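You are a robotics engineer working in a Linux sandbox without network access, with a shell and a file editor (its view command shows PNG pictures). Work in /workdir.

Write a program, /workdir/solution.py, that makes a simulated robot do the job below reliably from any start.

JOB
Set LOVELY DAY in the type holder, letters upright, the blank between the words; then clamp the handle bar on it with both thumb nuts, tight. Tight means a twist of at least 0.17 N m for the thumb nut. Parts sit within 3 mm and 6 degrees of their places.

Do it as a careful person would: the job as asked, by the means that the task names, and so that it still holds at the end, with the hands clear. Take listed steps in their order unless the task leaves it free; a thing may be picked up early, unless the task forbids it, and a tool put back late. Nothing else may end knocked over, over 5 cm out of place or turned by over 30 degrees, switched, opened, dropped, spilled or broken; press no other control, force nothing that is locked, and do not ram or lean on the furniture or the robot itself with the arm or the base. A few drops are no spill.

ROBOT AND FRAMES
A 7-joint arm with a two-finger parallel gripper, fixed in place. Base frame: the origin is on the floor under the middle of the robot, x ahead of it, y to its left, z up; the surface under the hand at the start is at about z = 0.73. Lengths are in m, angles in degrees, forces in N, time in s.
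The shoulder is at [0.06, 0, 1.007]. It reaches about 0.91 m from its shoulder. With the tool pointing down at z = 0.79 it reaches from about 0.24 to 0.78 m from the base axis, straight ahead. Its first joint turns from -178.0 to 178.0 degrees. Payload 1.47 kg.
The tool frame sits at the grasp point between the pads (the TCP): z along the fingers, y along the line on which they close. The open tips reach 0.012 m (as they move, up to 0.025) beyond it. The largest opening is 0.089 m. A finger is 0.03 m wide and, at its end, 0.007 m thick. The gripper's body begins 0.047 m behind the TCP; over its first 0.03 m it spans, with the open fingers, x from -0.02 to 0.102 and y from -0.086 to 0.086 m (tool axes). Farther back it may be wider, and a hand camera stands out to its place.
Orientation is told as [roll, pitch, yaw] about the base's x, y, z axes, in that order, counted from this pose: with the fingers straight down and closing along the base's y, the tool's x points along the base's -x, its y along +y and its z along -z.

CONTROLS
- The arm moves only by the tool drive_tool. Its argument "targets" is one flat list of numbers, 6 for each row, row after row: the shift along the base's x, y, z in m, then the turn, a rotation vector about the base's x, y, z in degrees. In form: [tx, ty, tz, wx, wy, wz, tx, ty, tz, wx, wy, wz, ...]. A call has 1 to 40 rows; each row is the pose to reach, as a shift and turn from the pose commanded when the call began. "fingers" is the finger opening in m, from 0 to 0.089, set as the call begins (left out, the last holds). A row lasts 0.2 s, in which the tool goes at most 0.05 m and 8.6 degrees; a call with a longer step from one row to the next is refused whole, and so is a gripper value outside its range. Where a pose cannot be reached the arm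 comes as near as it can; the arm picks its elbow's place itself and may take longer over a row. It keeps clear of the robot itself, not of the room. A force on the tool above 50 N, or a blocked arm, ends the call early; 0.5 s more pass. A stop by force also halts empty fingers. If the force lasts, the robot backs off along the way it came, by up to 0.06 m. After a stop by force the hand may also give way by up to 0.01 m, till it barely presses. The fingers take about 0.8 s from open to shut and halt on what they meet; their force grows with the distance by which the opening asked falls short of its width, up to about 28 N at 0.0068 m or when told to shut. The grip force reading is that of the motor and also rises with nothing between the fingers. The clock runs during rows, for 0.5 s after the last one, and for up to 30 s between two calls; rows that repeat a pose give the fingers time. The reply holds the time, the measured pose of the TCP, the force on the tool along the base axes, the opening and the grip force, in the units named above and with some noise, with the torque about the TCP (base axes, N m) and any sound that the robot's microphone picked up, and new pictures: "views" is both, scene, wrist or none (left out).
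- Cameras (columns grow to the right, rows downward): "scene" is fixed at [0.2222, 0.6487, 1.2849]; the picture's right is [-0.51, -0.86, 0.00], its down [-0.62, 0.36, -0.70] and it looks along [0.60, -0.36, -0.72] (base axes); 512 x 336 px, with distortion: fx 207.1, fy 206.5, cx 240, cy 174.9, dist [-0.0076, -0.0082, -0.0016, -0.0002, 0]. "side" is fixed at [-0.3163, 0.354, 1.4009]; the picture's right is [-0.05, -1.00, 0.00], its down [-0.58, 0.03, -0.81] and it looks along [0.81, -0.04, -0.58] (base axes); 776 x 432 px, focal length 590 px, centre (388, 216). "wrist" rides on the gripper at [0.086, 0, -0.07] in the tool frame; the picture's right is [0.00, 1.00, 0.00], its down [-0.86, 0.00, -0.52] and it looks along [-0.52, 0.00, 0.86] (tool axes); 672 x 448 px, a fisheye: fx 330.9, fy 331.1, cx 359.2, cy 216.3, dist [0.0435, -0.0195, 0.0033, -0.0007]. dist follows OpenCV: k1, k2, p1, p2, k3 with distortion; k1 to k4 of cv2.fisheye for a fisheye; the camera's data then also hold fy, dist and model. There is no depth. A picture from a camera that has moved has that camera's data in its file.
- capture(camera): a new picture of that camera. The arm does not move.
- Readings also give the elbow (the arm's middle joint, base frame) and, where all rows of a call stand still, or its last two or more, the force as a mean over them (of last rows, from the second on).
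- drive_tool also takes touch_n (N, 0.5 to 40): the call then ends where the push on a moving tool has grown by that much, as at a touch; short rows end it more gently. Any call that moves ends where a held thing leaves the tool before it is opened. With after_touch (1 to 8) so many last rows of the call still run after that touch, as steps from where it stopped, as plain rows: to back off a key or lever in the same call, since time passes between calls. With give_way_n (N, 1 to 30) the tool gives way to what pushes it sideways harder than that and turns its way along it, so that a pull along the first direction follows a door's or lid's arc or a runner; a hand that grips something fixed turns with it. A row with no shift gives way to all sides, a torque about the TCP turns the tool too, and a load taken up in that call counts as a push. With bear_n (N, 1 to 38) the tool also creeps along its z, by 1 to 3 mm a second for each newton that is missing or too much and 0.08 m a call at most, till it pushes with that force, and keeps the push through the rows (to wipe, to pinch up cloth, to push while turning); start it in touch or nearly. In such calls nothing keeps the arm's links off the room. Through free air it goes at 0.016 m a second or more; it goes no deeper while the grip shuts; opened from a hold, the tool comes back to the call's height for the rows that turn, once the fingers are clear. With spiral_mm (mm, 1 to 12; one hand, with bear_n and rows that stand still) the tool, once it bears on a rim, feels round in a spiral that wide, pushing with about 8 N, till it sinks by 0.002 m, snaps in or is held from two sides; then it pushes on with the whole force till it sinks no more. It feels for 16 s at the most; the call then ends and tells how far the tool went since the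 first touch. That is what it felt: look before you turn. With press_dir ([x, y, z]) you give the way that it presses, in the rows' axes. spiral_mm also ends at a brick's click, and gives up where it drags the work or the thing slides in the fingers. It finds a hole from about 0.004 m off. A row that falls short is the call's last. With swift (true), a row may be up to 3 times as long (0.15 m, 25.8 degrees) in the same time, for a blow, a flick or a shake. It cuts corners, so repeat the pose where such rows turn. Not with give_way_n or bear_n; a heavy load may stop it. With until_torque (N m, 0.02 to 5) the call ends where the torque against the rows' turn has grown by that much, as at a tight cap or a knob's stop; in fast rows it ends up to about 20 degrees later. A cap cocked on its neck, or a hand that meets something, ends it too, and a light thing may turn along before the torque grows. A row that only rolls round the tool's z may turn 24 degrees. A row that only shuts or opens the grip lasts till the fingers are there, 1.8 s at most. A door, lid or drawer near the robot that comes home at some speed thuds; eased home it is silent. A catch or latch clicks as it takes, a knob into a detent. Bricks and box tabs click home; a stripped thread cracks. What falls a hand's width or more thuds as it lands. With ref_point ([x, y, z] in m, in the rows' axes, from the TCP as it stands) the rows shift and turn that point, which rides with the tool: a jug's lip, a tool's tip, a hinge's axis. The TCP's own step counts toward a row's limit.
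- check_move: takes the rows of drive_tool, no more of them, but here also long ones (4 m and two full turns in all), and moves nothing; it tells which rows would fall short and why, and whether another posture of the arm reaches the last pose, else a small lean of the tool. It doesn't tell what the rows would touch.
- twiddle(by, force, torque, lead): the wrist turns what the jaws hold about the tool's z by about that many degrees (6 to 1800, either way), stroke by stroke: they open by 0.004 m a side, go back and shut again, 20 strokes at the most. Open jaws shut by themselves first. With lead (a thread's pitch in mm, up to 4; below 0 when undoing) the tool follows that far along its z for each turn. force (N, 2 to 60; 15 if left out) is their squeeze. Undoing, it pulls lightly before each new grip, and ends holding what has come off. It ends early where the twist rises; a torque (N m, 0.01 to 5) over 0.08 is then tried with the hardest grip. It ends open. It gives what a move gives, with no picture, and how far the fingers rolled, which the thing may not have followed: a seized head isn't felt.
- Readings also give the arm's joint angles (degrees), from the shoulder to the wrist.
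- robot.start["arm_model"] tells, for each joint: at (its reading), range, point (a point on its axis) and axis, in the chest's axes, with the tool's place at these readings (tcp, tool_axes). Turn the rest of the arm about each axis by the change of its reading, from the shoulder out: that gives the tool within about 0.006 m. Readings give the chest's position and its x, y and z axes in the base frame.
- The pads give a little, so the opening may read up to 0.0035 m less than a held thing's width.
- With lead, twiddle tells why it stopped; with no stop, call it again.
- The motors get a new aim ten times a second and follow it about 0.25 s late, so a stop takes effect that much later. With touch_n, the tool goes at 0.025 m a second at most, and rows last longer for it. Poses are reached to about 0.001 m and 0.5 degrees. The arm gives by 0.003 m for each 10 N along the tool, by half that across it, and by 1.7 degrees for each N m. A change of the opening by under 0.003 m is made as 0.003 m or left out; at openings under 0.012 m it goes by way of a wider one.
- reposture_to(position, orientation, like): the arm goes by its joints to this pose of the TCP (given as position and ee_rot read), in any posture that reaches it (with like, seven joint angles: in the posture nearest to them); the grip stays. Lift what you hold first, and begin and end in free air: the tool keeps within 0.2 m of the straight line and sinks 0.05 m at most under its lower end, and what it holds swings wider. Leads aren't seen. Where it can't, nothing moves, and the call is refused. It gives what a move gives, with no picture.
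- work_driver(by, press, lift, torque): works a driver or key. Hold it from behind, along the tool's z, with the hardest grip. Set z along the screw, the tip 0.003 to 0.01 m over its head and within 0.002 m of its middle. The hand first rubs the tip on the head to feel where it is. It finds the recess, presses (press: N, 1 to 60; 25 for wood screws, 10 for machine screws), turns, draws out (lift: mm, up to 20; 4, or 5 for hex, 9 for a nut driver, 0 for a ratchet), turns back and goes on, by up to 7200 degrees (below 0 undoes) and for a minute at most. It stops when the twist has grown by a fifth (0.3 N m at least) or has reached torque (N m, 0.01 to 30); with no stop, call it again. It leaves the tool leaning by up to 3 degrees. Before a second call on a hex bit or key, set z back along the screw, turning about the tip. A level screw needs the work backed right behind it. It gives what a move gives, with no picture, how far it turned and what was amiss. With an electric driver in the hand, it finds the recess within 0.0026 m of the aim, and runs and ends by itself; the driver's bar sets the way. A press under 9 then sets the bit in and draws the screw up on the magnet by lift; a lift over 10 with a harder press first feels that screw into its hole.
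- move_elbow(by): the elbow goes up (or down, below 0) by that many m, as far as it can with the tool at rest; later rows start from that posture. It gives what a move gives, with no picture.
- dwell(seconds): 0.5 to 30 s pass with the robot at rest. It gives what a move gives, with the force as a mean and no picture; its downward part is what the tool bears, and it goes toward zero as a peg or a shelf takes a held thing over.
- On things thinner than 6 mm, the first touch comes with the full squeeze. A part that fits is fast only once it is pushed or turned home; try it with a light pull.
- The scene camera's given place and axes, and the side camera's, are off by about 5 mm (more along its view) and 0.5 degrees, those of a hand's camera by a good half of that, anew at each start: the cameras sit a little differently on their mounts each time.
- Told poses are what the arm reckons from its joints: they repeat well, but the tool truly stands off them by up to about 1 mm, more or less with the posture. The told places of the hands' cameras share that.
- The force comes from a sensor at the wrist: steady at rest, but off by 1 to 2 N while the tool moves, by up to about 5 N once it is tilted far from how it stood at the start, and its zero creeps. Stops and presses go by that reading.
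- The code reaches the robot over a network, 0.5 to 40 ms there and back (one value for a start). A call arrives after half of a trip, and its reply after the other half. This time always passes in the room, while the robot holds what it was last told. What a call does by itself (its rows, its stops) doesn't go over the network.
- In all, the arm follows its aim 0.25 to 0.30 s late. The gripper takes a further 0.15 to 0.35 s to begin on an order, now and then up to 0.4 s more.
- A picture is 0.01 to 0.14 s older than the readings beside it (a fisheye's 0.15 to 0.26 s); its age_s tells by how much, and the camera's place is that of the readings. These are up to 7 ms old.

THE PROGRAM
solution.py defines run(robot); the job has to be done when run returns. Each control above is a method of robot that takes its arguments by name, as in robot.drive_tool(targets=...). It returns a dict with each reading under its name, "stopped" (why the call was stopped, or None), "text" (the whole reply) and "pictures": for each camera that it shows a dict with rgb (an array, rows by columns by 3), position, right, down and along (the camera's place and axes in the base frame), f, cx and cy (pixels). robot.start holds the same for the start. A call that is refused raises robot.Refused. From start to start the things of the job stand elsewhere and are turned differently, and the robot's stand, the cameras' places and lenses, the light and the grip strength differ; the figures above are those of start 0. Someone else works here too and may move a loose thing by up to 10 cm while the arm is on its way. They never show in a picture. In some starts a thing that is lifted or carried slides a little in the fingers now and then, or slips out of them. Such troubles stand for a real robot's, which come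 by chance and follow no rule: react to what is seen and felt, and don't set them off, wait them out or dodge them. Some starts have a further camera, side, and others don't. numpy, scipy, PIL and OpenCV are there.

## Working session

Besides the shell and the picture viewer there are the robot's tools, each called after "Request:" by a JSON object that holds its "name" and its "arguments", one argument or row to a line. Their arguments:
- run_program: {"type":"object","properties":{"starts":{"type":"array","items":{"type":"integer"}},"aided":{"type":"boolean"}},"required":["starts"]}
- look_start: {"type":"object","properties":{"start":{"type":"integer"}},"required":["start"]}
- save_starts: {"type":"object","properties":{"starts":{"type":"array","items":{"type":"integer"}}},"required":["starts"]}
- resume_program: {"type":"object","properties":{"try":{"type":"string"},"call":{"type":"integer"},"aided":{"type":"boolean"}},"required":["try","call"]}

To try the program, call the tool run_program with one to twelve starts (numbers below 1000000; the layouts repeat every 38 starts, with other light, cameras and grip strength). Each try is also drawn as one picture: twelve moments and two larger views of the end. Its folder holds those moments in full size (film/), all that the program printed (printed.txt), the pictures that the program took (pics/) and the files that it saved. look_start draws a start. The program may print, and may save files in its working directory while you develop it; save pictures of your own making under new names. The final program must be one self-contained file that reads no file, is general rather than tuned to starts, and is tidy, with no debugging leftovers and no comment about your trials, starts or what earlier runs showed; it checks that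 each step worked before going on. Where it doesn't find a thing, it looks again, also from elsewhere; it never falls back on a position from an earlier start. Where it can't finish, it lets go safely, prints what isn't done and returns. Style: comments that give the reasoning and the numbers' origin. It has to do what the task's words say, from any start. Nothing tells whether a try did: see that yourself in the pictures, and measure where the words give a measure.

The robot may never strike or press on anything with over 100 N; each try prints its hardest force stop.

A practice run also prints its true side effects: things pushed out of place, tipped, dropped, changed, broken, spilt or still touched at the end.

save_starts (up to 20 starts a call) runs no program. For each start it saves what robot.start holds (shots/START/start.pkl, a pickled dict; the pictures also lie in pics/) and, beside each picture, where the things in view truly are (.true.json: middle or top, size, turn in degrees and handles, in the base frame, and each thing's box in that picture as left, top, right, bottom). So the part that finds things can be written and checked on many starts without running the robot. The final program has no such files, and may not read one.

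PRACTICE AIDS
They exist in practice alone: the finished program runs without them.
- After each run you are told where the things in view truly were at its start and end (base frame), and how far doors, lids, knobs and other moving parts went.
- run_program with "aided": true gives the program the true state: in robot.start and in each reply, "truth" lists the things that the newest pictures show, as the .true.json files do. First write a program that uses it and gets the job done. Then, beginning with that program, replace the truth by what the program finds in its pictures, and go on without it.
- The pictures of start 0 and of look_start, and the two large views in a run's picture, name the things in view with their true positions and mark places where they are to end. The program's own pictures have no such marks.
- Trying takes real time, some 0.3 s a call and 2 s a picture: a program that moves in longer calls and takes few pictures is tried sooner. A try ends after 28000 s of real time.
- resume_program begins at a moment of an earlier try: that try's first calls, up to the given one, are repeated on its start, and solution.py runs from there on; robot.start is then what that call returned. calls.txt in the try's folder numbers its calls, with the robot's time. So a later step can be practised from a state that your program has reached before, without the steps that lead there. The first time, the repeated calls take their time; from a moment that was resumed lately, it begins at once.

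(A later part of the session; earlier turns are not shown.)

```bash
cd /workdir && cat dev/parts/10_geometry.py dev/parts/20_picture.py dev/parts/30_arm.py
```

```text
"""Set LOVELY DAY in the type holder and clamp the handle bar on it with both thumb nuts.

The hand camera surveys the table and models of the parts are fitted to its pictures. Every grasp and
every path is checked against those models and the wall before it is driven. Every step is checked by
sight or by feel, and after a mishap the table is surveyed anew.

Lengths are in m unless marked mm, angles in degrees. A pose is a 4 x 4 matrix.
"""
import functools
import itertools
from collections import Counter, namedtuple

import cv2
import numpy as np
from scipy import ndimage
from scipy.optimize import least_squares
from scipy.spatial.transform import Rotation

WORDS = "LOVELY DAY"
MM = 1e-3
TABLE = 0.73                    # height of the table's top, as told
X, Y, Z = np.eye(3)


class Trouble(Exception):
    """A step went otherwise than planned, so what is known about the table may be out of date."""


# ---------------------------------------------------------------- geometry

def spin(axis, degrees):
    """Rotation matrices about axis 0, 1 or 2, for one angle or an array of them."""
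    a = np.radians(degrees)
    i, j = (axis + 1) % 3, (axis + 2) % 3
    r = np.zeros(np.shape(a) + (3, 3))
    r[..., axis, axis] = 1
    r[..., i, i] = r[..., j, j] = np.cos(a)
    r[..., j, i], r[..., i, j] = np.sin(a), -np.sin(a)
    return r


def pose(at=(0, 0, 0), axes=np.eye(3)):
    t = np.eye(4)
    t[:3, :3], t[:3, 3] = axes, at
    return t


def turned(axis, degrees):
    return pose(axes=spin(axis, degrees))


def raised(t, by):
    return pose(by * Z) @ t


def about(point, degrees):
    """A turn about the vertical through a point."""
    return pose(point, spin(2, degrees)) @ pose(-point)


def levelled(t):
    """The pose turned about its own z until its y is level."""
    return t @ turned(2, heading(t[2, :2]))


def carry(t, points):
    return np.asarray(points) @ t[:3, :3].T + t[:3, 3]


def heading(vector):
    return np.degrees(np.arctan2(vector[1], vector[0]))


def wrap(degrees):
    return (degrees + 180) % 360 - 180


def unit(v):
    return v / (np.linalg.norm(v, axis=-1, keepdims=True) + 1e-12)


def apart(a, b):
    """Distance between the origins of two poses."""
    return np.linalg.norm(a[:3, 3] - b[:3, 3])


def turn_between(a, b):
    """Rotation vector, in base axes, that takes pose a to pose b."""
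    return Rotation.from_matrix(b[:3, :3] @ a[:3, :3].T).as_rotvec(degrees=True)


def lattice(xs, ys, z=0.0):
    """Points of a level grid, rows by columns by 3."""
    x, y = np.meshgrid(xs, ys)
    return np.dstack([x, y, np.full(x.shape, z)])


inverse = np.linalg.inv


def boxes(*spans):
    """Boxes from (x0, x1, y0, y1, z0, z1) in mm, each as the map that stretches the cube of +-1 onto it."""
    spans = np.reshape(spans, (-1, 3, 2)) * MM
    return np.array([pose(s.mean(1), np.diag(np.ptp(s, axis=1) / 2)) for s in spans]).reshape(-1, 4, 4)


def extent(solids, direction):
    """How far some boxes reach along a direction."""
    along = direction @ solids[:, :3]
    return (along[:, 3] + abs(along[:, :3]).sum(1)).max()


def clearance(a, b):
    """Least gap between two sets of boxes, by separating axes: never more than the true gap."""
    if not len(a) or not len(b):
        return np.inf
    a, b = np.broadcast_arrays(a[:, None, :3].swapaxes(2, 3), b[None, :, :3].swapaxes(2, 3))
    edges = np.concatenate([a[:, :, :3], b[:, :, :3]], 2)
    crossed = np.cross(a[:, :, [0, 0, 0, 1, 1, 1, 2, 2, 2]], b[:, :, [0, 1, 2] * 3])
    axes = unit(np.concatenate([edges, crossed], 2))
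    between = abs(axes @ (a[:, :, 3] - b[:, :, 3])[..., None])[..., 0]
    return (between - abs(axes @ edges.swapaxes(2, 3)).sum(3)).max(2).min()


# ---------------------------------------------------------------- pictures

def materials(rgb):
    """Masks of the materials, by log colour ratios. They count from the dull red of the table, which takes
    out the camera's cast and exposure; the limits lie midway between the values measured on the parts."""
    r, g, b = np.log(rgb + 2).transpose(2, 0, 1)
    reddish = (r - g > 0.17) & (b - g > -0.5 * (r - g)) & (b < r - 0.1) & (g > np.median(g) - 0.7)
    light, red, blue = (v - np.median(v[reddish] if reddish.any() else v) for v in (g, r - g, b - g))
    return {"table": (red > -0.17) & (abs(blue) < 0.1),
            "bare": (red > -0.08) & (red < 0.1) & (abs(blue) < 0.06),      # table beyond all doubt
            "slate": (red < -0.36) & (blue > 0.06) & (light < 0.45),
            "brown": (red < -0.12) & (blue < -0.03) & (blue > -0.2),
            "wood": (blue < -0.2) & (blue > -0.58),
            "brass": blue < -0.58,
            "rubber": (red > 0.14) & (blue > -0.2),
            "white": (red < -0.25) & (abs(blue) < 0.15) & (light > 0.2)}


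class Picture:
    """A picture with its camera. The lens follows OpenCV's models; the tiny tangential terms are left out."""

    def __init__(self, data, hand=boxes()):
        self.hand = hand                    # boxes round the hand and what it held, which hide what is behind
        axes = Rotation.from_matrix(np.transpose([data["right"], data["down"], data["along"]])).as_matrix()
        self.told = self.eye = pose(data["position"], axes)
        self.focus = np.array([data["f"], data.get("fy", data["f"])])
        self.centre = np.array([data["cx"], data["cy"]])
        self.fisheye = data.get("model") == "fisheye"
        self.bend = list(data.get("dist", [0, 0]))[:4 if self.fisheye else 2]

        rgb = np.asarray(data["rgb"], np.float32)
        self.size = np.array(rgb.shape[1::-1])
        self.ink = rgb[..., 1:].mean(2)     # without red, a label's red underline is as dark as its letter
        soft = cv2.GaussianBlur(rgb, (0, 0), 0.8)
        self.blue = np.log(soft[..., 2] + 2)
        self.masks = materials(soft)
        across, down = (cv2.Sobel(soft, cv2.CV_32F, *d) / 8 / np.median(soft) for d in ((1, 0), (0, 1)))
        self.edges = np.dstack([(down * down).sum(2), -2 * (across * down).sum(2), (across * across).sum(2)])

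    def project(self, points):
        """Pixel coordinates of points in the base frame; far outside for what the lens cannot see."""
        p = np.float32((points - self.eye[:3, 3]) @ self.eye[:3, :3])
        aside = np.hypot(p[..., 0], p[..., 1]) + 1e-9
        angle = np.arctan2(aside, p[..., 2])
        r = angle if self.fisheye else np.tan(np.minimum(angle, 1.1))
        r = np.where(angle < 1.03, r * np.polyval(self.bend[::-1] + [1], r * r), 9)
        return p[..., :2] * (r / aside)[..., None] * self.focus + self.centre

    def sample(self, layer, points):
        """A layer of this picture at points in the base frame; zero outside the picture."""
        return lookup(layer, self.project(points))

    def sees(self, points, solids=boxes()):
        """Which points are in the picture and hidden neither by the hand nor by some boxes."""
        seen = (abs(self.project(points) - self.size / 2) < self.size / 2 - 3).all(-1)
        for box in inverse(np.concatenate([self.hand, solids])):
            eye = carry(box, self.eye[:3, 3])
            ray = carry(box, points[seen]) - eye
            enters, leaves = ((-np.sign(ray) - eye) / ray).max(1), ((np.sign(ray) - eye) / ray).min(1)
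            seen[seen] = (enters < 0) | (enters > np.minimum(leaves, 1))
        return seen

    def outline(self, points):
        """The pixels within the convex outline of some points, with a rim of two."""
        uv = np.int32(np.clip(self.project(points), -2000, 2000).round()).reshape(-1, 2)
        mask = cv2.fillConvexPoly(np.zeros(self.size[::-1], np.uint8), cv2.convexHull(uv), 1)
        return cv2.dilate(mask, np.ones((5, 5))) > 0

    def detail(self, points):
        """Pixels to the mm at some points."""
        return self.focus[0] * MM / np.linalg.norm(points - self.eye[:3, 3], axis=-1)


def lookup(layer, uv):
    flat = np.float32(uv).reshape(-1, 2)
    rows = np.resize(flat, (len(flat) // 1024 + 1, 1024, 2))        # remap wants a picture of moderate sides
    values = cv2.remap(np.float32(layer), rows, None, cv2.INTER_LINEAR)
    return values.reshape(-1, *layer.shape[2:])[:len(flat)].reshape(uv.shape[:-1] + layer.shape[2:])


# ---------------------------------------------------------------- the arm

DOWN = pose(axes=np.diag([-1.0, 1, -1]))    # the tool's axes at roll = pitch = yaw = 0
TIPS = 25 * MM                              # the nearly shut tips reach this far beyond the TCP, as told
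WIDE = 0.089                                # largest opening, as told


def hand_boxes(opening, shut=None):
    """Boxes round the hand in the tool frame, measured in pictures and by touch.

    With shut, they take in the room that the fingers sweep on their way to that width.
    """
    w, inner = opening / MM / 2, (shut or opening) / MM / 2
    fingers = [(-15.5, 15.5, *sorted((s * inner, s * (w + thick))), back, front)
               for thick, back, front in ((7, 5, 25), (13, -25, 5)) for s in (1, -1)]
    links, knuckles = w + 33, 57 + 0.66 * w
    return boxes(*fingers, (-18, 18, -links, links, -47, -22), (-22, 22, -knuckles, knuckles, -85, -45),
                 (-38, 38, -50, 50, -150, -65), (-55, 0, -16, 16, -125, -74),     # body and its junction box
                 (68, 100, -15, 15, -95, -60), (30, 108, -15, 15, -120, -82),     # camera and its stalk
                 (-52, 52, -52, 52, -290, -150))                                  # wrist


class Kinematics:
    """The arm's joints turn about z, y, z, y, z, y, z, and the first three meet in the shoulder."""

    def __init__(self, start):
        model = start["arm_model"]
        back, points = np.eye(4), []        # undo the joints one by one to get the links at zero angles
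        for angle, point, axis in zip(model["at"], model["point"], model["axis"]):
            point, axis = carry(back, point), unit(back[:3, :3] @ axis)
            undo = Rotation.from_rotvec(-angle * axis, degrees=True).as_matrix()
            back = pose(point, undo) @ pose(-point) @ back
            points.append(point)
        self.shoulder = points[1] + start["chest position"]
        links = np.diff([points[1], points[3], points[5], carry(back, model["tcp"])], axis=0) * [1, 0, 1]
        self.upper, self.fore, self.hand = links
        self.limits = np.array(model["range"])

    def forward(self, q):
        """The tool's pose and the places of elbow and wrist at joint angles q."""
        r = spin(2, q[0]) @ spin(1, q[1]) @ spin(2, q[2])
        elbow = self.shoulder + r @ self.upper
        r = r @ spin(1, q[3])
        wrist = elbow + r @ self.fore
        r = r @ spin(2, q[4]) @ spin(1, q[5])
        return pose(wrist + r @ self.hand, r @ spin(2, q[6] + 180)), elbow, wrist

    def postures(self, tool):
        """All joint angles that give a pose: with the last joint chosen, the others follow in closed form."""
        q7 = np.arange(*self.limits[6], 0.5)
        r6 = tool[:3, :3] @ spin(2, -q7 - 180)
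        reach = tool[:3, 3] - r6 @ self.hand - self.shoulder
        upper, fore = np.linalg.norm(self.upper), np.linalg.norm(self.fore)
        bend = ((reach ** 2).sum(1) - upper ** 2 - fore ** 2) / (2 * upper * fore)
        q4 = np.degrees(np.arccos(np.clip(bend, -1, 1))) + heading(self.upper[::-2]) - heading(self.fore[::-2])
        in_fore = spin(1, -q4) @ self.upper + self.fore
        in_hand = np.einsum("nji,nj->ni", r6, reach)
        lean = in_fore[:, 2] / np.hypot(in_hand[:, 0], in_hand[:, 2])
        real = (abs(bend) < 1) & (abs(lean) < 1)
        q7, r6, reach, q4, in_fore, in_hand, lean = (v[real] for v in (q7, r6, reach, q4, in_fore, in_hand, lean))
        found = []
        for wrist_side, shoulder_side in itertools.product((1, -1), repeat=2):
            q6 = wrap(np.degrees(np.arctan2(-in_hand[:, 0], in_hand[:, 2]) + wrist_side * np.arccos(lean)))
            r5 = r6 @ spin(1, -q6)
            q5 = -heading(np.einsum("nji,nj->in", r5, reach) * in_fore[:, 0])
            r3 = r5 @ spin(2, -q5) @ spin(1, -q4)
            q1 = heading(shoulder_side * r3[:, :, 2].T)
            q2 = shoulder_side * np.degrees(np.arccos(np.clip(r3[:, 2, 2], -1, 1)))
            q3 = heading(shoulder_side * (r3[:, 2] * [-1, 1, 0]).T)
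            found.append(np.c_[q1, q2, q3, q4, q5, q6, q7])
        return np.vstack(found)

    def solve(self, tool, like=None):
        """The plainest posture for a pose (elbow up, joints off their stops) and its strain, or (None, inf).

        With like, the posture is the one nearest to those joint angles.
        """
        q = self.postures(tool)
        room = np.minimum(q - self.limits[:, 0], self.limits[:, 1] - q)
        swung = abs(wrap(q[:, 0] - heading(tool[:3, 3] - self.shoulder)))
        good = (room.min(1) > 5) & (abs(q[:, 2]) < 70) & (abs(q[:, 4]) < 110) & (swung < 70) & (q[:, 3] > 30)
        good &= abs(q[:, 0]) < 107          # a mast on a rear corner of the stand is in the way beyond that
        good &= abs(heading(tool[:3, 3] - self.shoulder)) < 107
        if not good.any():
            return None, np.inf
        q, room = q[good], room[good]
        strain = (q[:, 4] / 60) ** 2 + (q[:, 2] / 30) ** 2 + (np.maximum(0, 2 - room / 10) ** 2).sum(1)
        best = np.argmin(strain if like is None else ((q - like) ** 2).sum(1))
        return tuple(q[best]), strain[best]


class Arm:
    """Drives the robot, and keeps the hand and what it holds clear of the scene on the way."""

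    def __init__(self, robot, scene):
        self.robot, self.scene = robot, scene
        self.kinematics = Kinematics(robot.start)
        self.note(robot.start)
        self.aim = self.at                  # the pose last commanded, from which rows count
        self.load = boxes()                 # what is held, in the tool frame

    def note(self, reply):
        self.reply = reply
        self.at = pose(reply["position"], Rotation.from_euler("xyz", reply["ee_rot"], degrees=True).as_matrix()) @ DOWN
        self.force = np.array(reply.get("mean force", reply["contact_force"]))
        self.width = reply["width"]

    def drive(self, poses, **options):
        """One row to each pose. Tells whether the last one was reached."""
        rows = [np.r_[t[:3, 3] - self.aim[:3, 3], turn_between(self.aim, t)] for t in poses]
        self.note(self.robot.drive_tool(targets=np.ravel(rows).tolist(), **options))
        reached = not self.reply["stopped"] and apart(self.at, poses[-1]) < 4 * MM
        self.aim = poses[-1] if reached else self.at
        return reached

    def line(self, goal, step=0.04, **options):
        """Straight to a pose, within the limits of 0.05 m and 8.6 degrees a row and 40 rows a call."""
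        shift, turn = goal[:3, 3] - self.aim[:3, 3], turn_between(self.aim, goal)
        rows = int(min(39, max(np.linalg.norm(shift) / step, np.linalg.norm(turn) / 8))) + 1
        return self.drive([pose(self.aim[:3, 3] + k * shift,
                                Rotation.from_rotvec(k * turn, degrees=True).as_matrix() @ self.aim[:3, :3])
                           for k in np.arange(1, rows + 1) / rows], **options)

    def fingers(self, opening):
        self.drive([self.aim], fingers=opening)

    def picture(self):
        """A wrist picture after a still row, since a picture is up to 0.26 s older than its readings."""
        self.drive([self.aim], views="wrist")
        return Picture(self.reply["pictures"]["wrist"], self.at @ hand_boxes(self.width))

    def body(self, q, opening):
        """Boxes round the hand, the wrist and the forearm at joint angles q."""
        tool, elbow, wrist = self.kinematics.forward(q)
        knots = [pose(wrist + k * (elbow - wrist), 0.05 * np.eye(3)) for k in (0, 0.3)]
        return np.concatenate([tool @ hand_boxes(opening), knots])

    def above(self, tool, load):
        """A pose lifted until the hand and its load are in free air."""
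        lowest = -extent(tool @ np.concatenate([hand_boxes(0.03), load]), -Z)
        return raised(tool, max(0, self.scene.sky - lowest))

    def porch(self, tool):
        """The pose drawn back until 40 mm from the wall: moves by the joints are too rough for less."""
        solids = tool @ np.concatenate([hand_boxes(self.width), self.load])
        lacking = 40 * MM - clearance(solids, self.scene.wall)
        return pose(-lacking * self.scene.table[:3, 1]) @ tool if lacking > 5 * MM else tool

    def way_is_clear(self, first, last):
        """reposture_to runs straight through joint space; it is followed here in steps of 4 degrees."""
        solids = self.scene.solids()
        for q in np.linspace(first, last, int(abs(np.subtract(last, first)).max() / 4) + 3)[1:-1]:
            moving = np.concatenate([self.body(q, self.width), self.kinematics.forward(q)[0] @ self.load])
            if (-extent(moving, -Z) < self.scene.sky - 6 * MM or clearance(moving, solids) < 6 * MM
                    or clearance(moving, self.scene.wall) < 22 * MM):
                return False
        return True

    def open_air(self, tool):
        """A waypoint for a pose: the fingers straight down, over the table, well in from the wall and its ends."""
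        table = self.scene.table
        foot, along = carry(inverse(table), [self.kinematics.shoulder, tool[:3, 3]])[:, 0]
        return pose(carry(table, (foot + 0.6 * (along - foot), -0.07, 0.17)), spin(2, heading(tool[:3, 1]) - 90)) @ DOWN

    def travel(self, goal):
        """From free air to a pose in free air, by as few stops as give a clear way. False if there is none."""
        leave, arrive = self.porch(self.aim), self.porch(goal)
        last = arrive, self.kinematics.solve(arrive)[0]
        if not last[1]:
            return False
        if apart(leave, self.aim) > 0:
            self.line(leave)
        stops = ([(raised(leave, up), self.reply["joint angles"]) for up in (0.03, 0.08)]
                 + [(raised(self.open_air(end), up), None) for end in (leave, arrive) for up in (0, 0.1)]
                 + [(raised(arrive, up), last[1]) for up in (0.08, 0.03)])
        stops = [(tool, q) for tool, like in stops for q in self.kinematics.solve(tool, like)[:1] if q]
        is_clear, refusals = functools.lru_cache(None)(self.way_is_clear), 0
        for route in ([*via, last] for count in range(5) for via in itertools.combinations(stops, count)):
            joints = [tuple(self.reply["joint angles"])] + [q for _, q in route]
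            if refusals < 3 and all(map(is_clear, joints, joints[1:])):
                try:
                    for tool, q in route:
                        self.jump(tool, q)
                except self.robot.Refused:
                    refusals += 1
                    continue
                if apart(arrive, goal) > 0 and not self.line(goal, touch_n=10):
                    self.line(arrive)
                    raise Trouble("the hand was held up near the wall")
                return True
        return False

    def jump(self, tool, q):
        angles = Rotation.from_matrix((tool @ DOWN)[:3, :3]).as_euler("xyz", degrees=True)
        self.note(self.robot.reposture_to(position=tool[:3, 3].tolist(), orientation=angles.tolist(), like=list(map(float, q))))
        self.aim = tool
        if self.reply["stopped"] or apart(self.at, tool) > 10 * MM:
            self.aim = self.at
            raise Trouble((self.reply["stopped"] or "the arm was held up on its way").split(";")[0])
```

```bash
cd /workdir && cat dev/parts/40_table.py dev/parts/50_parts.py dev/parts/55_fit.py
```

```text
# ---------------------------------------------------------------- the table and the wall

def largest_patch(mask):
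    patches, _ = ndimage.label(ndimage.binary_opening(mask, iterations=3))
    return patches == 1 + np.bincount(patches.ravel(), minlength=2)[1:].argmax()


def table_round(points):
    """The table's top round some points: a pose (x along it, y toward the wall), half length and half width."""
    if len(points) < 2000:
        raise Trouble("the table is not in sight")
    centre, size, angle = cv2.minAreaRect(np.float32(points[:, :2]))
    angle += 90 * (size[1] > size[0])
    angle += 180 * (np.dot(spin(2, angle)[:2, 1], centre) < 0)
    return pose((*centre, TABLE), spin(2, angle)), np.sort(size)[::-1] / 2


def guess_table(pictures):
    """A first idea of the table, from all that any picture shows of it."""
    grid = lattice(*[np.arange(-1, 1.1, 5 * MM)] * 2, TABLE)
    tops = [largest_patch(picture.sample(picture.masks["table"], grid) > 0.5) for picture in pictures]
    return table_round(grid[largest_patch(np.any(tops, 0))])


class Scene:
    """What is known to stand where."""

    def __init__(self):
        self.things = []

    def set_table(self, table, half, wall_gap):
        self.table, self.half = table, half
        x, y = half / MM
        y += wall_gap / MM
        # Higher up, the wall carries a light switch. What stands beyond the table's ends is not known.
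        self.wall = table @ boxes((-2000, 2000, y, y + 200, -100, 1000), (-2000, 2000, y - 20, y, 330, 1000))
        self.furniture = table @ boxes((-2000, 2000, -2000, 2000, -200, 0), (x + 100, 2000, -500, y, 0, 250),
                                       (-2000, -x - 100, -500, y, 0, 250))

    def all(self, *kinds):
        return [thing for thing in self.things if thing.kind in kinds]

    @property
    def sky(self):
        """The height from which on the air is free: 15 mm over the tallest thing, or over the 55 mm of the bar."""
        return max([TABLE + 55 * MM] + [extent(thing.solids, Z) for thing in self.things]) + 15 * MM

    def has_room(self, solids):
        """Whether some boxes lie over the table, well in from its edges."""
        solids = inverse(self.table) @ solids
        return all(extent(solids, side * axis) < half - 25 * MM
                   for axis, half in zip((X, Y), self.half) for side in (1, -1))

    def solids(self, but=()):
        """Boxes round everything but the wall and some things; the table comes first."""
        return np.concatenate([self.furniture] + [t.solids for t in self.things if t not in but])


# ---------------------------------------------------------------- the parts
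# Sizes are in mm, measured in pictures. A part's origin is its middle, or for the long parts the middle of its foot.

def line(a, b, faces=(Z, -Z), radius=0):
    """An edge as rows of point, direction, the normals of the faces that meet in it, and a rod's radius."""
    a, b = np.multiply([a, b], MM)
    length = np.linalg.norm(b - a)
    count = int(np.sqrt(length / MM) * 1.2) + 1
    return np.array([[*(a + k * (b - a)), *unit(b - a), *faces[0], *faces[1], radius * MM]
                     for k in (np.arange(count) + 0.5) / count])


def prism(corners, foot, top, rim_only=False):
    """Edges of an upright prism, from its corners in counter-clockwise order."""
    corners = np.c_[corners, np.zeros(len(corners))]
    nexts = np.roll(corners, -1, 0)
    out = unit(np.cross(nexts - corners, Z))
    edges = [line(a + top * Z, b + top * Z, (Z, Z if rim_only else n)) for a, b, n in zip(corners, nexts, out)]
    if not rim_only:
        edges += [line(a + foot * Z, b + foot * Z, (-Z, n)) for a, b, n in zip(corners, nexts, out)]
        if len(corners) == 4:
            edges += [line(a + foot * Z, a + top * Z, n) for a, *n in zip(corners, out, np.roll(out, 1, 0))]
    return np.vstack(edges)


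def oblong(length, width, x=0):
    return np.array([(-1, -1), (1, -1), (1, 1), (-1, 1)]) * [length / 2, width / 2] + [x, 0]


def circle(diameter, x=0, sides=16):
    return spin(2, np.arange(sides) * 360 / sides)[:, :2, 0] * diameter / 2 + [x, 0]


def rod(a, b, diameter):
    return np.vstack([line(a, b, radius=side * diameter / 2) for side in (1, -1)])


def placed(where, edges):
    vectors = edges[:, :12].reshape(-1, 4, 3) @ where[:3, :3].T
    vectors[:, 0] += where[:3, 3]
    return np.c_[vectors.reshape(-1, 12), edges[:, 12]]


class Kind:
    """The first of the solids is the body. The others hide little: they are thin or, like the bar's plate, clear."""

    def __init__(self, name, solids, *edges):
        self.name, self.solids, self.edges = name, solids, np.vstack(edges)


ENDS = (-1, 1)
STUD = 119                                  # the studs stand this far from the holder's middle
TYPE_HEIGHT = 34.5                          # the top of a block that is seated in its pocket
MOUNTED = 35                                # height of the bar's plate when it lies on the letters
POCKETS = np.arange(-90, 91, 20)
TALL = 33.5                                 # a letter block: 30 of wood on 3.5 of rubber
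LETTER = Kind("letter block", boxes((-8, 8, -10, 10, -TALL / 2, TALL / 2)),
              prism(oblong(16, 20), TALL / 2 - 30, TALL / 2))
BLANK = Kind("blank block", boxes((-8, 8, -10, 10, -15, 15)), prism(oblong(16, 20), -15, 15))
NUT = Kind("thumb nut", boxes((-12, 12, -12, 12, -3.2, 8.5), (-6, 6, -6, 6, -8.5, -3.2)),       # a wheel on a hub
           prism(circle(24.7), -3.2, 8.5), rod((0, 0, -3.2), (0, 0, 8.5), 24.7),
           prism(circle(6.8, sides=8), 0, 8.5, True), prism(circle(12, sides=8), -8.5, -8.5)[16:])
HOLDER = Kind("type holder",
              boxes((-132, 132, -26, 26, 0, 20.3), *[(e * STUD - 3, e * STUD + 3, -3, 3, 20, 52) for e in ENDS]),
              prism(oblong(264, 52), 0, 20.3), *[prism(oblong(18.2, 22.2, x), 0, 20.3, True) for x in POCKETS],
              *[rod((e * STUD, 0, 22), (e * STUD, 0, 50), 6) for e in ENDS])
GRIP = pose((0, 0, 45.7 * MM))              # the middle of the bar's grip
BAR = Kind("handle bar",
           boxes((-51, 51, -9, 9, 37, 55), (-132, 132, -13, 13, 0, 8), (-103, 103, -3, 3, 8, 49)),
           prism(oblong(264, 26), 0, 7.5, True), rod((-51, 0, 45.7), (51, 0, 45.7), 18),
           placed(GRIP @ turned(1, 90), prism(circle(18, sides=8), -51, 51)),
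           *[edges for e in ENDS for edges in (
               prism(circle(7.4, e * STUD, 8), 0, 7.5, True), rod((e * 53, 0, 45.7), (e * 92, 0, 45.7), 5),
               rod((e * 100, 0, 10), (e * 100, 0, 38), 5))])
REST = Kind("type rest", boxes((-80, 80, -85, 85, 0, 18)), prism(oblong(160, 170), 0, 18))
NUT_BLOCK = Kind("nut block",
                 boxes((-65, 65, -25, 25, 0, 12), *[(e * 35 - 3, e * 35 + 3, -3, 3, 12, 22) for e in ENDS]),
                 prism(oblong(130, 50), 0, 12))


class Thing:
    def __init__(self, kind, where, letter=None):
        self.kind, self.pose, self.letter = kind, where, letter

    @property
    def solids(self):
        return self.pose @ self.kind.solids

    @property
    def at(self):
        return self.pose[:3, 3]

    @property
    def upright(self):
        return self.pose[2, 2] > np.cos(np.radians(6))


def bodies(things):
    return np.reshape([thing.solids[0] for thing in things], (-1, 4, 4))


def arc(x, y, rx, ry, first, last):
    return [(x + rx * c, y + ry * s) for c, s in spin(2, np.linspace(first, last, 16))[:, :2, 0]]


# The labels' type: height of the letter, width of its strokes, and the strokes, about the label's middle.
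STROKES = {
    "L": (12, 2.3, [[(-2.9, 9), (-2.9, -4.05), (3.7, -4.05)]]),
    "O": (10.4, 1.8, [arc(0, 1.05, 3.9, 4.15, 0, 360)]),
    "V": (10.7, 2.1, [[(-4.4, 7.4), (0, -4), (4.4, 7.4)]]),
    "E": (10.7, 1.9, [[(3.5, 5.45), (-3.1, 5.45), (-3.1, -3.45), (3.7, -3.45)], [(-3.1, 1.1), (3.2, 1.1)]]),
    "Y": (10.7, 2.1, [[(-4.3, 7.4), (0, 0.6), (4.3, 7.4)], [(0, 0.6), (0, -6)]]),
    "D": (10, 1.9, [[(-0.2, 5.15), (-3.1, 5.15), (-3.1, -3.15)] + arc(-0.2, 1, 3.9, 4.15, -90, 90)]),
    "A": (10.1, 2.0, [[(-4.3, -5), (0, 5.8), (4.3, -5)], [(-2.3, -0.7), (2.3, -0.7)]]),
}


def draw_label(height, stroke, lines):
    """The white label with its letter and the line under it, on a dark ground, at 10 pixels to the mm."""
    def pixels(points):
        return np.int32(np.round(np.add(points, 13) * 10))
    mm = np.arange(261) / 10 - 13
    ink = cv2.polylines(np.zeros((261, 261), np.uint8), [pixels(p) for p in lines], False, 1, int(stroke * 10))
    ink[abs(mm - 1) > height / 2] = 0
    cv2.rectangle(ink, pixels((-5.6, -7.9)), pixels((5.6, -6.9)), 1, -1)
    paper = np.outer(abs(mm) < 9.5, abs(mm) < 7.5)
    return cv2.GaussianBlur(np.float32(paper & (ink == 0)), (0, 0), 4.5)


LABELS = {letter: draw_label(*design) for letter, design in STROKES.items()}
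FACE = lattice(np.linspace(-8.4, 8.4, 22), np.linspace(-10.2, 10.2, 27), TALL / 2).reshape(-1, 3) * MM


def pattern(values):
    """Values without their mean and scale: the dot product of two patterns is their correlation."""
    return unit(values - values.mean(-1, keepdims=True))


def label_pattern(letter, points):
    return pattern(lookup(LABELS[letter], points[..., :2] / (1.012 * MM) * 10 + 130))    # the print is 1.2 % larger


# ---------------------------------------------------------------- fitting a part to pictures

def spread_out(poses, points):
    """Points of a part for each of many poses."""
    return points @ poses[:, :3, :3].swapaxes(1, 2) + poses[:, None, :3, 3]


def edge_match(edges, poses, picture):
    """For each pose, the mean contrast (0 to 1) across those edges of a part that face the camera."""
    point, along, face, other_face, radius = np.split(edges, [3, 6, 9, 12], axis=1)
    eye = np.einsum("kji,kj->ki", poses[:, :3, :3], picture.eye[:3, 3] - poses[:, :3, 3])
    view = eye[:, None] - point
    facing = np.maximum((view * face).sum(2), (view * other_face).sum(2)) > 0
    point = point + radius * unit(np.cross(along, view)) if radius.any() else point
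    uv = picture.project(spread_out(poses, point))
    u, v = unit(picture.project(spread_out(poses, point + along * MM)) - uv).transpose(2, 0, 1)
    contrast = np.sqrt(abs((lookup(picture.edges, uv) * np.dstack([u * u, u * v, v * v])).sum(2)))
    contrast /= contrast + 0.15             # a glaring edge is not to outweigh all the faint ones
    return (contrast * facing).sum(1) / (facing.sum(1) + 1)


def label_match(letter, poses, picture):
    return pattern(picture.sample(picture.ink, spread_out(poses, FACE))) @ label_pattern(letter, FACE)


def label_shows(where, picture, solids=boxes()):
    face = carry(where, np.c_[oblong(13, 17), np.full(4, TALL / 2 + 1)] * MM)
    return unit(picture.eye[:3, 3] - face[0]) @ where[:3, 2] > 0.4 and picture.sees(face, solids).all()


def climb(score, start, spread, axes=np.eye(3), rounds=12):
    """The best pose near start, and its score, by a random search that narrows round its best tries.

    The spread gives the doubt about the shifts along three axes (mm) and the turns about them.
    """
    def poses(steps):
        steps = steps * spread
        out = np.tile(start, (len(steps), 1, 1))
        out[:, :3, :3] = Rotation.from_rotvec(steps[:, 3:] @ axes.T, degrees=True).as_matrix() @ start[:3, :3]
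        out[:, :3, 3] += steps[:, :3] @ axes.T * MM
        return out
    dice, mean, scatter = np.random.default_rng(0), np.zeros(6), np.eye(6)
    for _ in range(rounds):
        steps = dice.multivariate_normal(np.zeros(6), scatter, 16 * np.count_nonzero(spread))
        best = steps[np.argsort(-score(poses(mean + steps)))[:len(steps) // 6]]
        mean, scatter = mean + best.mean(0), 0.25 * scatter + 0.75 * best.T @ best / len(best)
    found = poses(mean[None])
    return found[0], score(found)[0]


def matcher(thing, pictures, solids=boxes(), most=5):
    """A score for poses of a thing near its present one, from the pictures that show most of it."""
    views = []
    for picture in pictures:
        if thing.letter and label_shows(thing.pose, picture, solids):
            views.append((3 * picture.detail(thing.at), picture, None))
        else:
            seen = picture.sees(carry(thing.pose, thing.kind.edges[:, :3]), solids)
            views.append((seen.mean() * picture.detail(thing.at) * (seen.mean() > 0.15), picture, seen))
    views = [view for view in sorted(views, key=lambda view: -view[0])[:most] if view[0] > 0]

    def score(poses):
        total = np.zeros(len(poses))
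        for weight, picture, seen in views:
            total += weight * (label_match(thing.letter, poses, picture) if seen is None
                               else edge_match(thing.kind.edges[seen], poses, picture))
        return total / (sum(view[0] for view in views) or 1)
    return score
```

```bash
cd /workdir && cat dev/parts/60_survey.py dev/parts/65_plan.py
```

```text
# ---------------------------------------------------------------- finding the parts

def table_grid(scene, step, height, margin=0.0):
    x, y = scene.half + margin
    return carry(scene.table, lattice(np.arange(-x, x, step), np.arange(-y, y, step), height))


def vote(pictures, masks, points, solids=boxes(), says=None):
    """How far the pictures agree that each point lies on a mask; near pictures count for much more."""
    yes = total = np.zeros(points.shape[:-1])
    for picture, mask in zip(pictures, masks):
        weight = picture.sees(points, solids) * np.minimum(picture.detail(points), 1.5) ** 3
        weight = weight * says(picture, points) if says else weight
        yes, total = yes + weight * picture.sample(mask, points), total + weight
    return yes / (total + 0.3)


def masks_of(pictures, *materials):
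    return [np.any([picture.masks[material] for material in materials], 0) for picture in pictures]


def sight_labels(picture, scene, holders):
    """The standing letter blocks in one picture: bright spots and the holder's pockets, matched with each letter."""
    grid = table_grid(scene, 2 * MM, TALL * MM, 0.02)
    blue = picture.sample(picture.blue, grid)
    bright = ndimage.gaussian_filter(blue, 3)
    spots = grid[(bright == ndimage.maximum_filter(bright, 7)) & (bright > ndimage.grey_opening(bright, 17) + 0.15)]
    spots = np.vstack([spots] + [carry(t.pose, lattice(POCKETS, [0], TALL)[0] * MM) for t in holders])
    spots = spots[picture.sees(spots) & (picture.detail(spots) > 1)]
    disc = lattice(np.arange(-12, 13), np.arange(-12, 13)).reshape(-1, 3) * MM
    disc = disc[np.linalg.norm(disc, axis=1) < 12 * MM]
    shifts = lattice(np.arange(-4, 5), np.arange(-4, 5)).reshape(-1, 1, 3) * MM
    turns = spin(2, np.arange(0, 360, 10))
    patterns = np.array([label_pattern(letter, disc @ turns) for letter in LABELS])
    found = []
    for spot in spots:
        likeness = patterns @ pattern(picture.sample(picture.ink, spot + shifts + disc)).T
        letter, turn, shift = np.unravel_index(likeness.argmax(), likeness.shape)
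        thing = Thing(LETTER, pose(spot + shifts[shift, 0] - TALL / 2 * MM * Z, turns[turn]), list(LABELS)[letter])
        if likeness.max() > 0.6 and label_shows(thing.pose, picture):
            thing.pose, match = climb(matcher(thing, [picture]), thing.pose, [0.5, 0.5, 0, 0, 0, 4], rounds=7)
            if match > 0.8:
                found.append((match, thing, picture))
    return found


def group_labels(pictures, scene, holders=()):
    """The sightings (thing, picture) of each standing letter block, the best one first."""
    groups = []
    sightings = [s for picture in pictures for s in sight_labels(picture, scene, holders)]
    for _, thing, picture in sorted(sightings, key=lambda s: -s[0]):
        near = [g for g in groups if apart(g[0][0].pose, thing.pose) < 15 * MM]
        if not near:
            groups.append([(thing, picture)])
        elif np.linalg.norm(turn_between(near[0][0][0].pose, thing.pose)) < 10:
            near[0].append((thing, picture))
    return groups


def calibrate(groups):
    """How the camera sits askew on its mount: the pose that makes all sightings of each label agree."""
    def askew(x):
        return pose(x[:3] * MM, Rotation.from_rotvec(x[3:], degrees=True).as_matrix())

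    def misfit(x):
        out = [x / [3, 3, 3, 0.3, 0.3, 0.3] * 0.2]          # the told doubts, against 0.2 mm for a sighting
        for sightings in groups:
            eyes = np.array([p.told @ askew(x) for _, p in sightings])
            rays = np.array([eye[:3, :3] @ carry(inverse(p.eye), t.at + TALL / 2 * MM * Z)
                             for eye, (t, p) in zip(eyes, sightings)])
            spots = eyes[:, :3, 3] + rays * ((TABLE + TALL * MM - eyes[:, 2, 3]) / rays[:, 2])[:, None]
            out.append((spots - spots.mean(0))[:, :2].ravel() / MM)
        return np.concatenate(out)
    return askew(least_squares(misfit, np.zeros(6), loss="soft_l1", f_scale=0.4).x)


def read_label(thing, pictures, solids=boxes()):
    """Gives a letter block the letter, and the one of its two headings, that its label matches best."""
    pictures = [p for p in pictures if label_shows(thing.pose, p, solids)]
    fits = []
    for letter, turn in itertools.product(LABELS, (0, 180)):
        guess = Thing(LETTER, thing.pose @ turned(2, turn), letter)
        score = matcher(guess, pictures, most=3)
        fits.append((score(guess.pose[None])[0], score, guess))
    fits = [(*climb(score, guess.pose, [0.5, 0.5, 0, 0, 0, 2], guess.pose[:3, :3], rounds=6), guess.letter)
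            for _, score, guess in sorted(fits, key=lambda fit: -fit[0])[:3]]
    where, match, letter = max(fits, key=lambda fit: fit[1])
    thing.pose, thing.letter = (where, letter) if match > 0.7 else (thing.pose, None)


def settle_height(thing, picture, pictures):
    """Moves a sighted letter along its line of sight, if other pictures show that it stands on something."""
    ray = thing.at + TALL / 2 * MM * Z - picture.eye[:3, 3]
    poses = np.array([pose(ray / ray[2] * up * MM) @ thing.pose for up in range(36)])
    scores = matcher(thing, [p for p in pictures if label_shows(thing.pose, p)])(poses)
    if scores.max() > scores[:3].max() + 0.1:
        thing.pose = poses[scores.argmax()]


def find_oblong(scene, pictures, material, length, width, height):
    """The pose of the level oblong (mm) that a material fills best, and how much better than its rim."""
    grid = table_grid(scene, 2 * MM, height * MM)
    votes = np.float32(vote(pictures, masks_of(pictures, material), grid))
    offsets = lattice(*[np.arange(-150, 151, 2)] * 2)
    fits = []
    for angle in range(0, 180, 3):
        outside = (abs(offsets @ spin(2, angle))[..., :2] - [length / 2, width / 2]).max(2)
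        inside, rim = outside < 0, (outside > 3) & (outside < 12)
        share = cv2.filter2D(votes, -1, inside / inside.sum() - rim / rim.sum(), borderType=cv2.BORDER_CONSTANT)
        fits.append((pose(grid.reshape(-1, 3)[share.argmax()], scene.table[:3, :3] @ spin(2, angle)), share.max()))
    return max(fits, key=lambda fit: fit[1])


def find_long_parts(scene, pictures):
    """Holder, type rest and nut block by their tops; the bar by its grip, on the table or on the holder."""
    things = []
    for kind, material, length, width, heights in ((HOLDER, "slate", 264, 52, [20]), (REST, "brown", 160, 170, [18]),
                                                   (NUT_BLOCK, "wood", 130, 50, [12]),
                                                   (BAR, "brown", 100, 18, [46, 46 + MOUNTED])):
        where, share = max((find_oblong(scene, pictures, material, length, width, h) for h in heights),
                           key=lambda fit: fit[1])
        if share > 0.25:
            thing = Thing(kind, raised(where, -heights[0] * MM))
            thing.pose, _ = climb(matcher(thing, pictures), thing.pose, [1.5, 1.5, 0, 0, 0, 1.2])
            things.append(thing)
    return things


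ATTITUDES = np.array([np.eye(3), spin(0, 180), spin(0, 90), spin(1, 90)])    # on either end, on either side


def fit_loose(kind, seed, pictures, masks, solids):
    """The pose of a nut or of a block's wood near a seed, and its match. Many poses are drawn by lot; those
    that lie best within the outlines in all pictures are judged by their edges and improved."""
    steps = np.arange(-30, 31, 2) * MM
    hull = vote(pictures, masks, seed + np.stack(np.meshgrid(steps, steps, steps, indexing="ij"), 3))
    score = matcher(Thing(kind, pose(seed)), pictures, solids)
    dice, count, fits = np.random.default_rng(0), 20000, []
    for leaning in (False, True):
        tries = np.tile(np.eye(4), (count, 1, 1))
        tries[:, :3, 3] = seed + dice.normal(0, [3, 3, 6], (count, 3)) * MM
        tries[:, :3, :3] = (Rotation.random(count, dice).as_matrix() if leaning else
                            spin(2, dice.uniform(0, 360, count)) @ dice.choice(ATTITUDES, count))
        points = spread_out(tries, 0.93 * kind.edges[::4, :3])
        inside = ndimage.map_coordinates(hull, ((points - seed) / MM / 2 + 15).T, order=0).mean(0)
        tries = tries[np.argsort((points[..., 2].min(1) < TABLE - MM) - inside)[:1000]]
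        spread = np.array([1, 1, 1, 5 * leaning, 5 * leaning, 5])
        rough = [climb(score, t, spread, rounds=5) for t in tries[np.argsort(-score(tries))[:6]]]
        fits.append(climb(score, max(rough, key=lambda fit: fit[1])[0], spread / 2))
    return fits[int(fits[1][1] > fits[0][1] + 0.03)]        # more freedom always fits a little better


def name_block(wood, pictures, solids):
    """A letter block has its label on one end of the wood and its rubber on the other; the blank has neither."""
    solids = np.concatenate([solids, wood @ BLANK.solids])
    label = np.c_[oblong(12, 16), np.full(4, 15.5)] * MM
    rubber = np.c_[np.vstack([oblong(12, 16), oblong(6, 17), oblong(13, 8)]), np.full(12, -17)] * MM
    ends = [wood, wood @ turned(0, 180)]
    signs = [vote(pictures, masks_of(pictures, "white"), carry(end, label), solids).mean()
             + 2 * vote(pictures, masks_of(pictures, "rubber"), carry(end, rubber), solids).mean() for end in ends]
    if max(signs) < 0.25:
        return Thing(BLANK, max(ends, key=lambda end: end[2, 2]))
    thing = Thing(LETTER, ends[np.argmax(signs)] @ pose((0, 0, (15 - TALL / 2) * MM)))
    if thing.upright:
        read_label(thing, pictures)
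    return thing


def find_loose(scene, pictures, things, kind, material, count):
    """Adds the nuts or blocks that stand wherever the pictures agree on their material and nothing known explains it."""
    def says(picture, points):
        eye = picture.eye[:3, 3]
        behind = eye + (points - eye) * ((TABLE - eye[2]) / (points[..., 2:] - eye[2]))
        known = picture.masks["white"].copy()
        for thing in things:
            if thing.kind in ((NUT,) if kind is NUT else (NUT, LETTER, BLANK, NUT_BLOCK)):
                known |= picture.outline(carry(thing.pose, thing.kind.edges[:, :3]))
        # The floor is yellow too, so a point that has no table behind it tells nothing, unless it is on a stud.
        on_table = (abs(carry(inverse(scene.table), behind)[..., :2]) < scene.half).all(-1)
        return (on_table | (points[..., 2] > TABLE + 50 * MM)) * picture.sample(~known, points)

    grid = np.array([table_grid(scene, 3 * MM, h * MM) for h in (8, 15, 22, 29, 58)])
    worth = np.ones(grid.shape[:3], bool)
    worth[-1] = False
    for holder in (t for t in things if t.kind is HOLDER and kind is NUT):
        worth[-1] = np.linalg.norm(abs(carry(inverse(holder.pose), grid[-1])[..., :2]) - [STUD * MM, 0], axis=2) < 0.02
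    masks = masks_of(pictures, material)
    outlines = masks if kind is NUT else masks_of(pictures, material, "rubber", "white")
    for _ in range(count + 2):
        votes = np.zeros(worth.shape)
        votes[worth] = vote(pictures, masks, grid[worth], says=says)
        worth &= votes > 0.15
        votes = ndimage.gaussian_filter(votes, (0, 2, 2))
        if count <= 0 or votes.max() < 0.35:
            break
        seed = grid.reshape(-1, 3)[votes.argmax()]
        solids = bodies(things)
        where, match = fit_loose(kind, seed, pictures, outlines, solids)
        if match > 0.42 and all(apart(where, t.pose) > 12 * MM for t in things if t.kind in (NUT, LETTER, BLANK)):
            things.append(Thing(NUT, levelled(where)) if kind is NUT else name_block(where, pictures, solids))
            count -= 1
        else:
            worth &= np.linalg.norm(grid - seed, axis=3) > 15 * MM


def find_seated_blank(pictures, holder):
    """Between letters, little of the blank shows but its top, so each pocket is searched for that."""
    seats = [holder.pose @ pose(np.array([x, 0, TYPE_HEIGHT - 15]) * MM) for x in POCKETS]
    top = np.c_[oblong(10, 14), np.full(4, 15)] * MM
    return [Thing(BLANK, seat) for seat in seats
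            if vote(pictures, masks_of(pictures, "wood"), carry(seat, top)).min() > 0.6]


def find_things(scene, pictures):
    things = find_long_parts(scene, pictures)
    holders = [t for t in things if t.kind is HOLDER]
    for (thing, picture), *_ in group_labels(pictures, scene, holders):
        settle_height(thing, picture, pictures)
        if all(apart(thing.pose, t.pose) > 12 * MM for t in things if t.kind is LETTER):
            read_label(thing, pictures, bodies(things))
            things.append(thing)
    for holder in holders:
        things += find_seated_blank(pictures, holder)
    find_loose(scene, pictures, things, NUT, "brass", 2)
    find_loose(scene, pictures, things, BLANK, "wood", len(WORDS) - sum(t.kind in (LETTER, BLANK) for t in things))
    return things


# ---------------------------------------------------------------- choosing grasps and moves

Grasp = namedtuple("Grasp", "cost grip width")      # grip: the thing's pose in the tool frame
Goal = namedtuple("Goal", "cost pose")
Move = namedtuple("Move", "cost thing grasp goal")
SLACK = 8 * MM                                      # the least that the fingers open beyond a thing's width


def holds(thing):
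    """How the pads can close on a thing: the line they close on, the width there, a cost, and points to cover."""
    x, y, z = thing.pose[:3, :3].T
    if thing.kind is NUT:
        wheel = carry(thing.pose, np.outer(np.linspace(-3, 8.5, 5), Z * MM))
        lines = spin(2, np.arange(0, 180, 15)) @ X if abs(z[2]) > 0.99 else [y]
        return [(line, 24 * MM, 0, wheel) for line in lines]
    if thing.kind is BAR:                           # the grip is round, so the hand may lean away from the wall
        middle = (thing.pose @ GRIP)[None, :3, 3]
        return [(y * c + z * s, 18 * MM, 8 * abs(s), middle) for c, s, _ in spin(2, [0, 18, -18, 36, -36]) @ X]
    body = carry(thing.solids[0], list(itertools.product(np.linspace(-1, 1, 7), repeat=3)))
    return [(y, 20 * MM, 0, body), (x, 16 * MM, 0.5, body), (z, np.ptp(body @ z), 3, body)]


def grasp_at(thing, line, points, tilt, offset, bite):
    """The tool's pose with the tips a bite (mm) past the nearest of the points, and shifted aside by an offset."""
    down = unit(line[2] * line - Z)
    along = Rotation.from_rotvec(tilt * line, degrees=True).apply(down)
    aside = np.cross(line, along)
    tips = (points @ along).min() + bite * MM
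    middle = points[points @ along < tips].mean(0)
    return pose(middle + (tips - TIPS - middle @ along) * along + offset * MM * aside, np.c_[aside, line, along])


def grasps(thing):
    """All ways to take a thing. Tilts of 36 and 54 degrees add up to the quarter turn that stands a thing up.

    A finger is twice as wide as a block, so offsets keep it off the next block or off the bar's post.
    """
    offsets, bites = {NUT: (0, 9, -9), BAR: (0,)}.get(thing.kind, (0, 6, -6)), (11, 7.5)
    if not thing.upright:                           # the tips' corners leave little choice over the table
        offsets, bites = range(-9, 10, 3), (11, 9, 7, 5)
    found = []
    for (line, width, cost, points), side, tilt, offset, bite in itertools.product(
            holds(thing), (1, -1), (0, 12, -12, 24, -24, 36, -36, 45, -45, 54, -54), offsets, bites):
        if abs(line[2]) < 0.6:
            tool = grasp_at(thing, side * line, points, tilt, offset, bite)
            found.append(Grasp(cost + (tilt / 20) ** 2 + abs(offset) / 20 + (11 - bite) / 2,
                               inverse(tool) @ thing.pose, width))
    return sorted(found, key=lambda grasp: grasp.cost)


class Planner:
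    """Finds moves whose poses are in reach and whose ways down are clear. Costs count about 1 for each
    drawback of the size of a 20 degree tilt."""

    def __init__(self, scene, arm):
        self.scene, self.arm = scene, arm
        self.dice, self.whim = np.random.default_rng(0), 0      # after a mishap, chance varies the choice

    def effort(self, tool, width, solids, load=boxes(), slack=SLACK):
        """The cost of coming straight down to a pose and of gripping there; inf if blocked or out of reach."""
        opening = width + slack
        hand = tool @ hand_boxes(opening, width)
        to_wall = clearance(hand, self.scene.wall)
        if -extent(hand, -Z) < TABLE + 1.5 * MM or to_wall < 5 * MM:
            return np.inf
        gap = clearance(np.concatenate([raised(hand, h * MM) for h in (0, 15, 35)]), solids)
        if gap < 1.2 * MM:
            return np.inf
        q, strain = self.arm.kinematics.solve(tool)
        if q is None or clearance(self.arm.body(q, opening)[-2:], np.concatenate([solids, self.scene.wall])) < 5 * MM:
            return np.inf
        strain = max(strain, self.arm.kinematics.solve(self.arm.above(tool, load))[1])
        return strain + max(0, 1.5 - gap / (3 * MM)) + max(0, 2 - to_wall / (15 * MM))

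    def placing(self, kind, grasp, goals, solids, limit=np.inf):
        """The cheapest of some goals for a thing in a grasp, with its cost; None if all cost more than a limit."""
        best = None
        for goal in goals:
            if goal.cost < limit:
                tool = goal.pose @ inverse(grasp.grip)
                cost = goal.cost + 4 * (1 + tool[2, 2]) + self.effort(tool, grasp.width, solids, grasp.grip @ kind.solids)
                if cost < limit:
                    best, limit = Goal(cost, goal.pose), cost
        return best

    def direct(self, thing, goals, but=()):
        """The cheapest move that takes a thing to one of some goals in one go, or None."""
        solids, best = self.scene.solids(but=(thing, *but)), Move(np.inf, None, None, None)
        others = self.scene.solids(but=(thing, *but, *self.scene.all(HOLDER)))
        goals = [goal for goal in goals if clearance(goal.pose @ thing.kind.solids, others) > -2 * MM]
        for grasp in grasps(thing):
            if grasp.cost > best.cost:
                break
            fitting = [goal for goal in goals if (goal.pose @ inverse(grasp.grip))[2, 2] < -0.5]
            if fitting:
                cost = grasp.cost + self.whim * self.dice.random()
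                cost += self.effort(thing.pose @ inverse(grasp.grip), grasp.width, solids)
                goal = cost < best.cost and self.placing(thing.kind, grasp, fitting, solids, best.cost - cost)
                if goal:
                    best = Move(cost + goal.cost, thing, grasp, goal.pose)
        return best if best.thing else None

    def parking(self, thing, attitude=np.eye(3), spots=3):
        """Poses on the table in an attitude, at the few spots that are most open and in easy reach."""
        scene, solids = self.scene, self.scene.solids(but=(thing,))
        rests = pose(axes=attitude) @ thing.kind.solids
        radius = max(extent(rests, X), extent(rests, Y))
        choice = []
        for point in table_grid(scene, 30 * MM, 0, -0.06).reshape(-1, 3):
            reach = (point - self.arm.kinematics.shoulder)[:2]
            if 0.3 < np.linalg.norm(reach) < 0.62 and abs(heading(reach)) < 95:
                speck = pose(point + 12 * MM * Z) @ boxes((-1, 1, -1, 1, -1, 1))
                room = min(clearance(speck, solids[1:]), clearance(speck, scene.wall) - 0.06, radius + 0.1)
                choice.append((np.linalg.norm(point - thing.at) - 20 * room + self.whim * self.dice.random() / 5, *point))
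        goals, taken = [], []
        for _, *point in sorted(choice):
            if len(taken) < spots and all(np.linalg.norm(np.subtract(point, other)) > 0.05 for other in taken):
                poses = [pose(point + extent(rests, -Z) * Z, spin(2, yaw) @ attitude) for yaw in range(0, 360, 30)]
                poses = [p for p in poses if clearance(p @ thing.kind.solids, solids[1:]) > 15 * MM
                         and scene.has_room(p @ thing.kind.solids)]
                goals += [Goal(len(taken) / 2, p) for p in poses]
                taken += [point] if poses else []
        return goals

    def toward(self, thing, goals, but=()):
        """The first move toward some goals, by way of the table where it takes more than one grasp.

        Without goals, the thing is to stand upright in the open. None if there is no way.
        """
        move = goals and thing.upright and self.direct(thing, goals, but)
        if move:
            return move
        standing = self.parking(thing)
        if thing.kind is NUT and not thing.upright:         # a short drop lets the tilted fingers take more of it
            standing += [Goal(cost + 1, raised(where, 3 * MM)) for cost, where in standing]
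        if thing.kind is BLANK:
            standing += [Goal(cost, where @ turned(0, 180)) for cost, where in standing]
        sides = [] if thing.kind is BAR else [spin(axis, turn) for axis in (0, 1) for turn in (90, -90)]
        lying = [goal for side in sides if not thing.upright for goal in self.parking(thing, side, 1)]
        for stops, onward in ((standing, goals), (lying, standing)):
            for _ in range(6):
                move = self.direct(thing, stops, but)
                if not move:
                    break
                if not onward or self.direct(Thing(thing.kind, move.goal), onward, (thing, *but)):
                    return move
                stops = [goal for goal in stops if np.linalg.norm(turn_between(goal.pose, move.goal)) > 40]
        return None

    def next_move(self, choices, goals, keep):
        """The next move for the handiest of some things, or else one that takes something out of its way."""
        for plan in (lambda t: goals and t.upright and self.direct(t, goals), lambda t: self.toward(t, goals)):
            moves = [move for move in map(plan, choices) if move]
            if moves:
                return min(moves, key=lambda move: move.cost)
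        thing = choices[0]
        ends = np.concatenate([thing.solids] + [goal.pose @ thing.kind.solids for goal in goals[:1]])
        near = sorted((t for t in self.scene.all(LETTER, BLANK, NUT, BAR) if t is not thing and t not in keep),
                      key=lambda t: clearance(t.solids, ends))[:4]
        for crowd in [[t] for t in near] + [near]:
            if self.toward(thing, goals, crowd):
                for other in crowd:
                    move = self.toward(other, [])
                    if move:
                        return move
        raise Trouble(f"no way was found to move the {thing.kind.name}")

    def stroke(self, nut, home):
        """The tool's pose in the middle of the longest stroke that turns a nut on its stud, and its half angle.

        The bar's post stands 19 mm from the stud, so a long stroke needs the fingers set off or leaning away.
        """
        solids, step, best = self.scene.solids(but=(nut,)), 7.5, (0, None)
        nut = Thing(NUT, home)                              # there is least room at the end of the thread
        wheel = holds(nut)[0][3]
        for tilt, offset in itertools.product((0, 20, -20, 36, -36, 50, -50), (9, -9)):
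            tools = [grasp_at(nut, line, wheel, tilt, offset, 10) for line in spin(2, np.arange(0, 360, step)) @ X]
            efforts = np.array([self.effort(tool, 24 * MM, solids) for tool in tools])
            # A stroke is driven by rows, so it must neither change the posture nor near the last joint's stop.
            joints = np.array([self.arm.kinematics.solve(tool)[0] or np.full(7, 999) for tool in tools])
            efforts[(abs(joints - np.roll(joints, 1, 0)).max(1) > 20) | (abs(joints[:, 6]) > 158)] = np.inf
            for count in range(13, int(best[0]), -1):
                worst = np.max([np.roll(efforts, -k) for k in range(count)], 0)
                if worst.min() < 8:
                    first = tools[worst.argmin()]
                    best = count, about(nut.at, (count - 1) * step / 2) @ first
                    break
            if best[0] >= 10:
                break
        if best[0] < 5:
            raise Trouble("there is no room to turn a thumb nut")
        return best[1], (best[0] - 1) * step / 2
```

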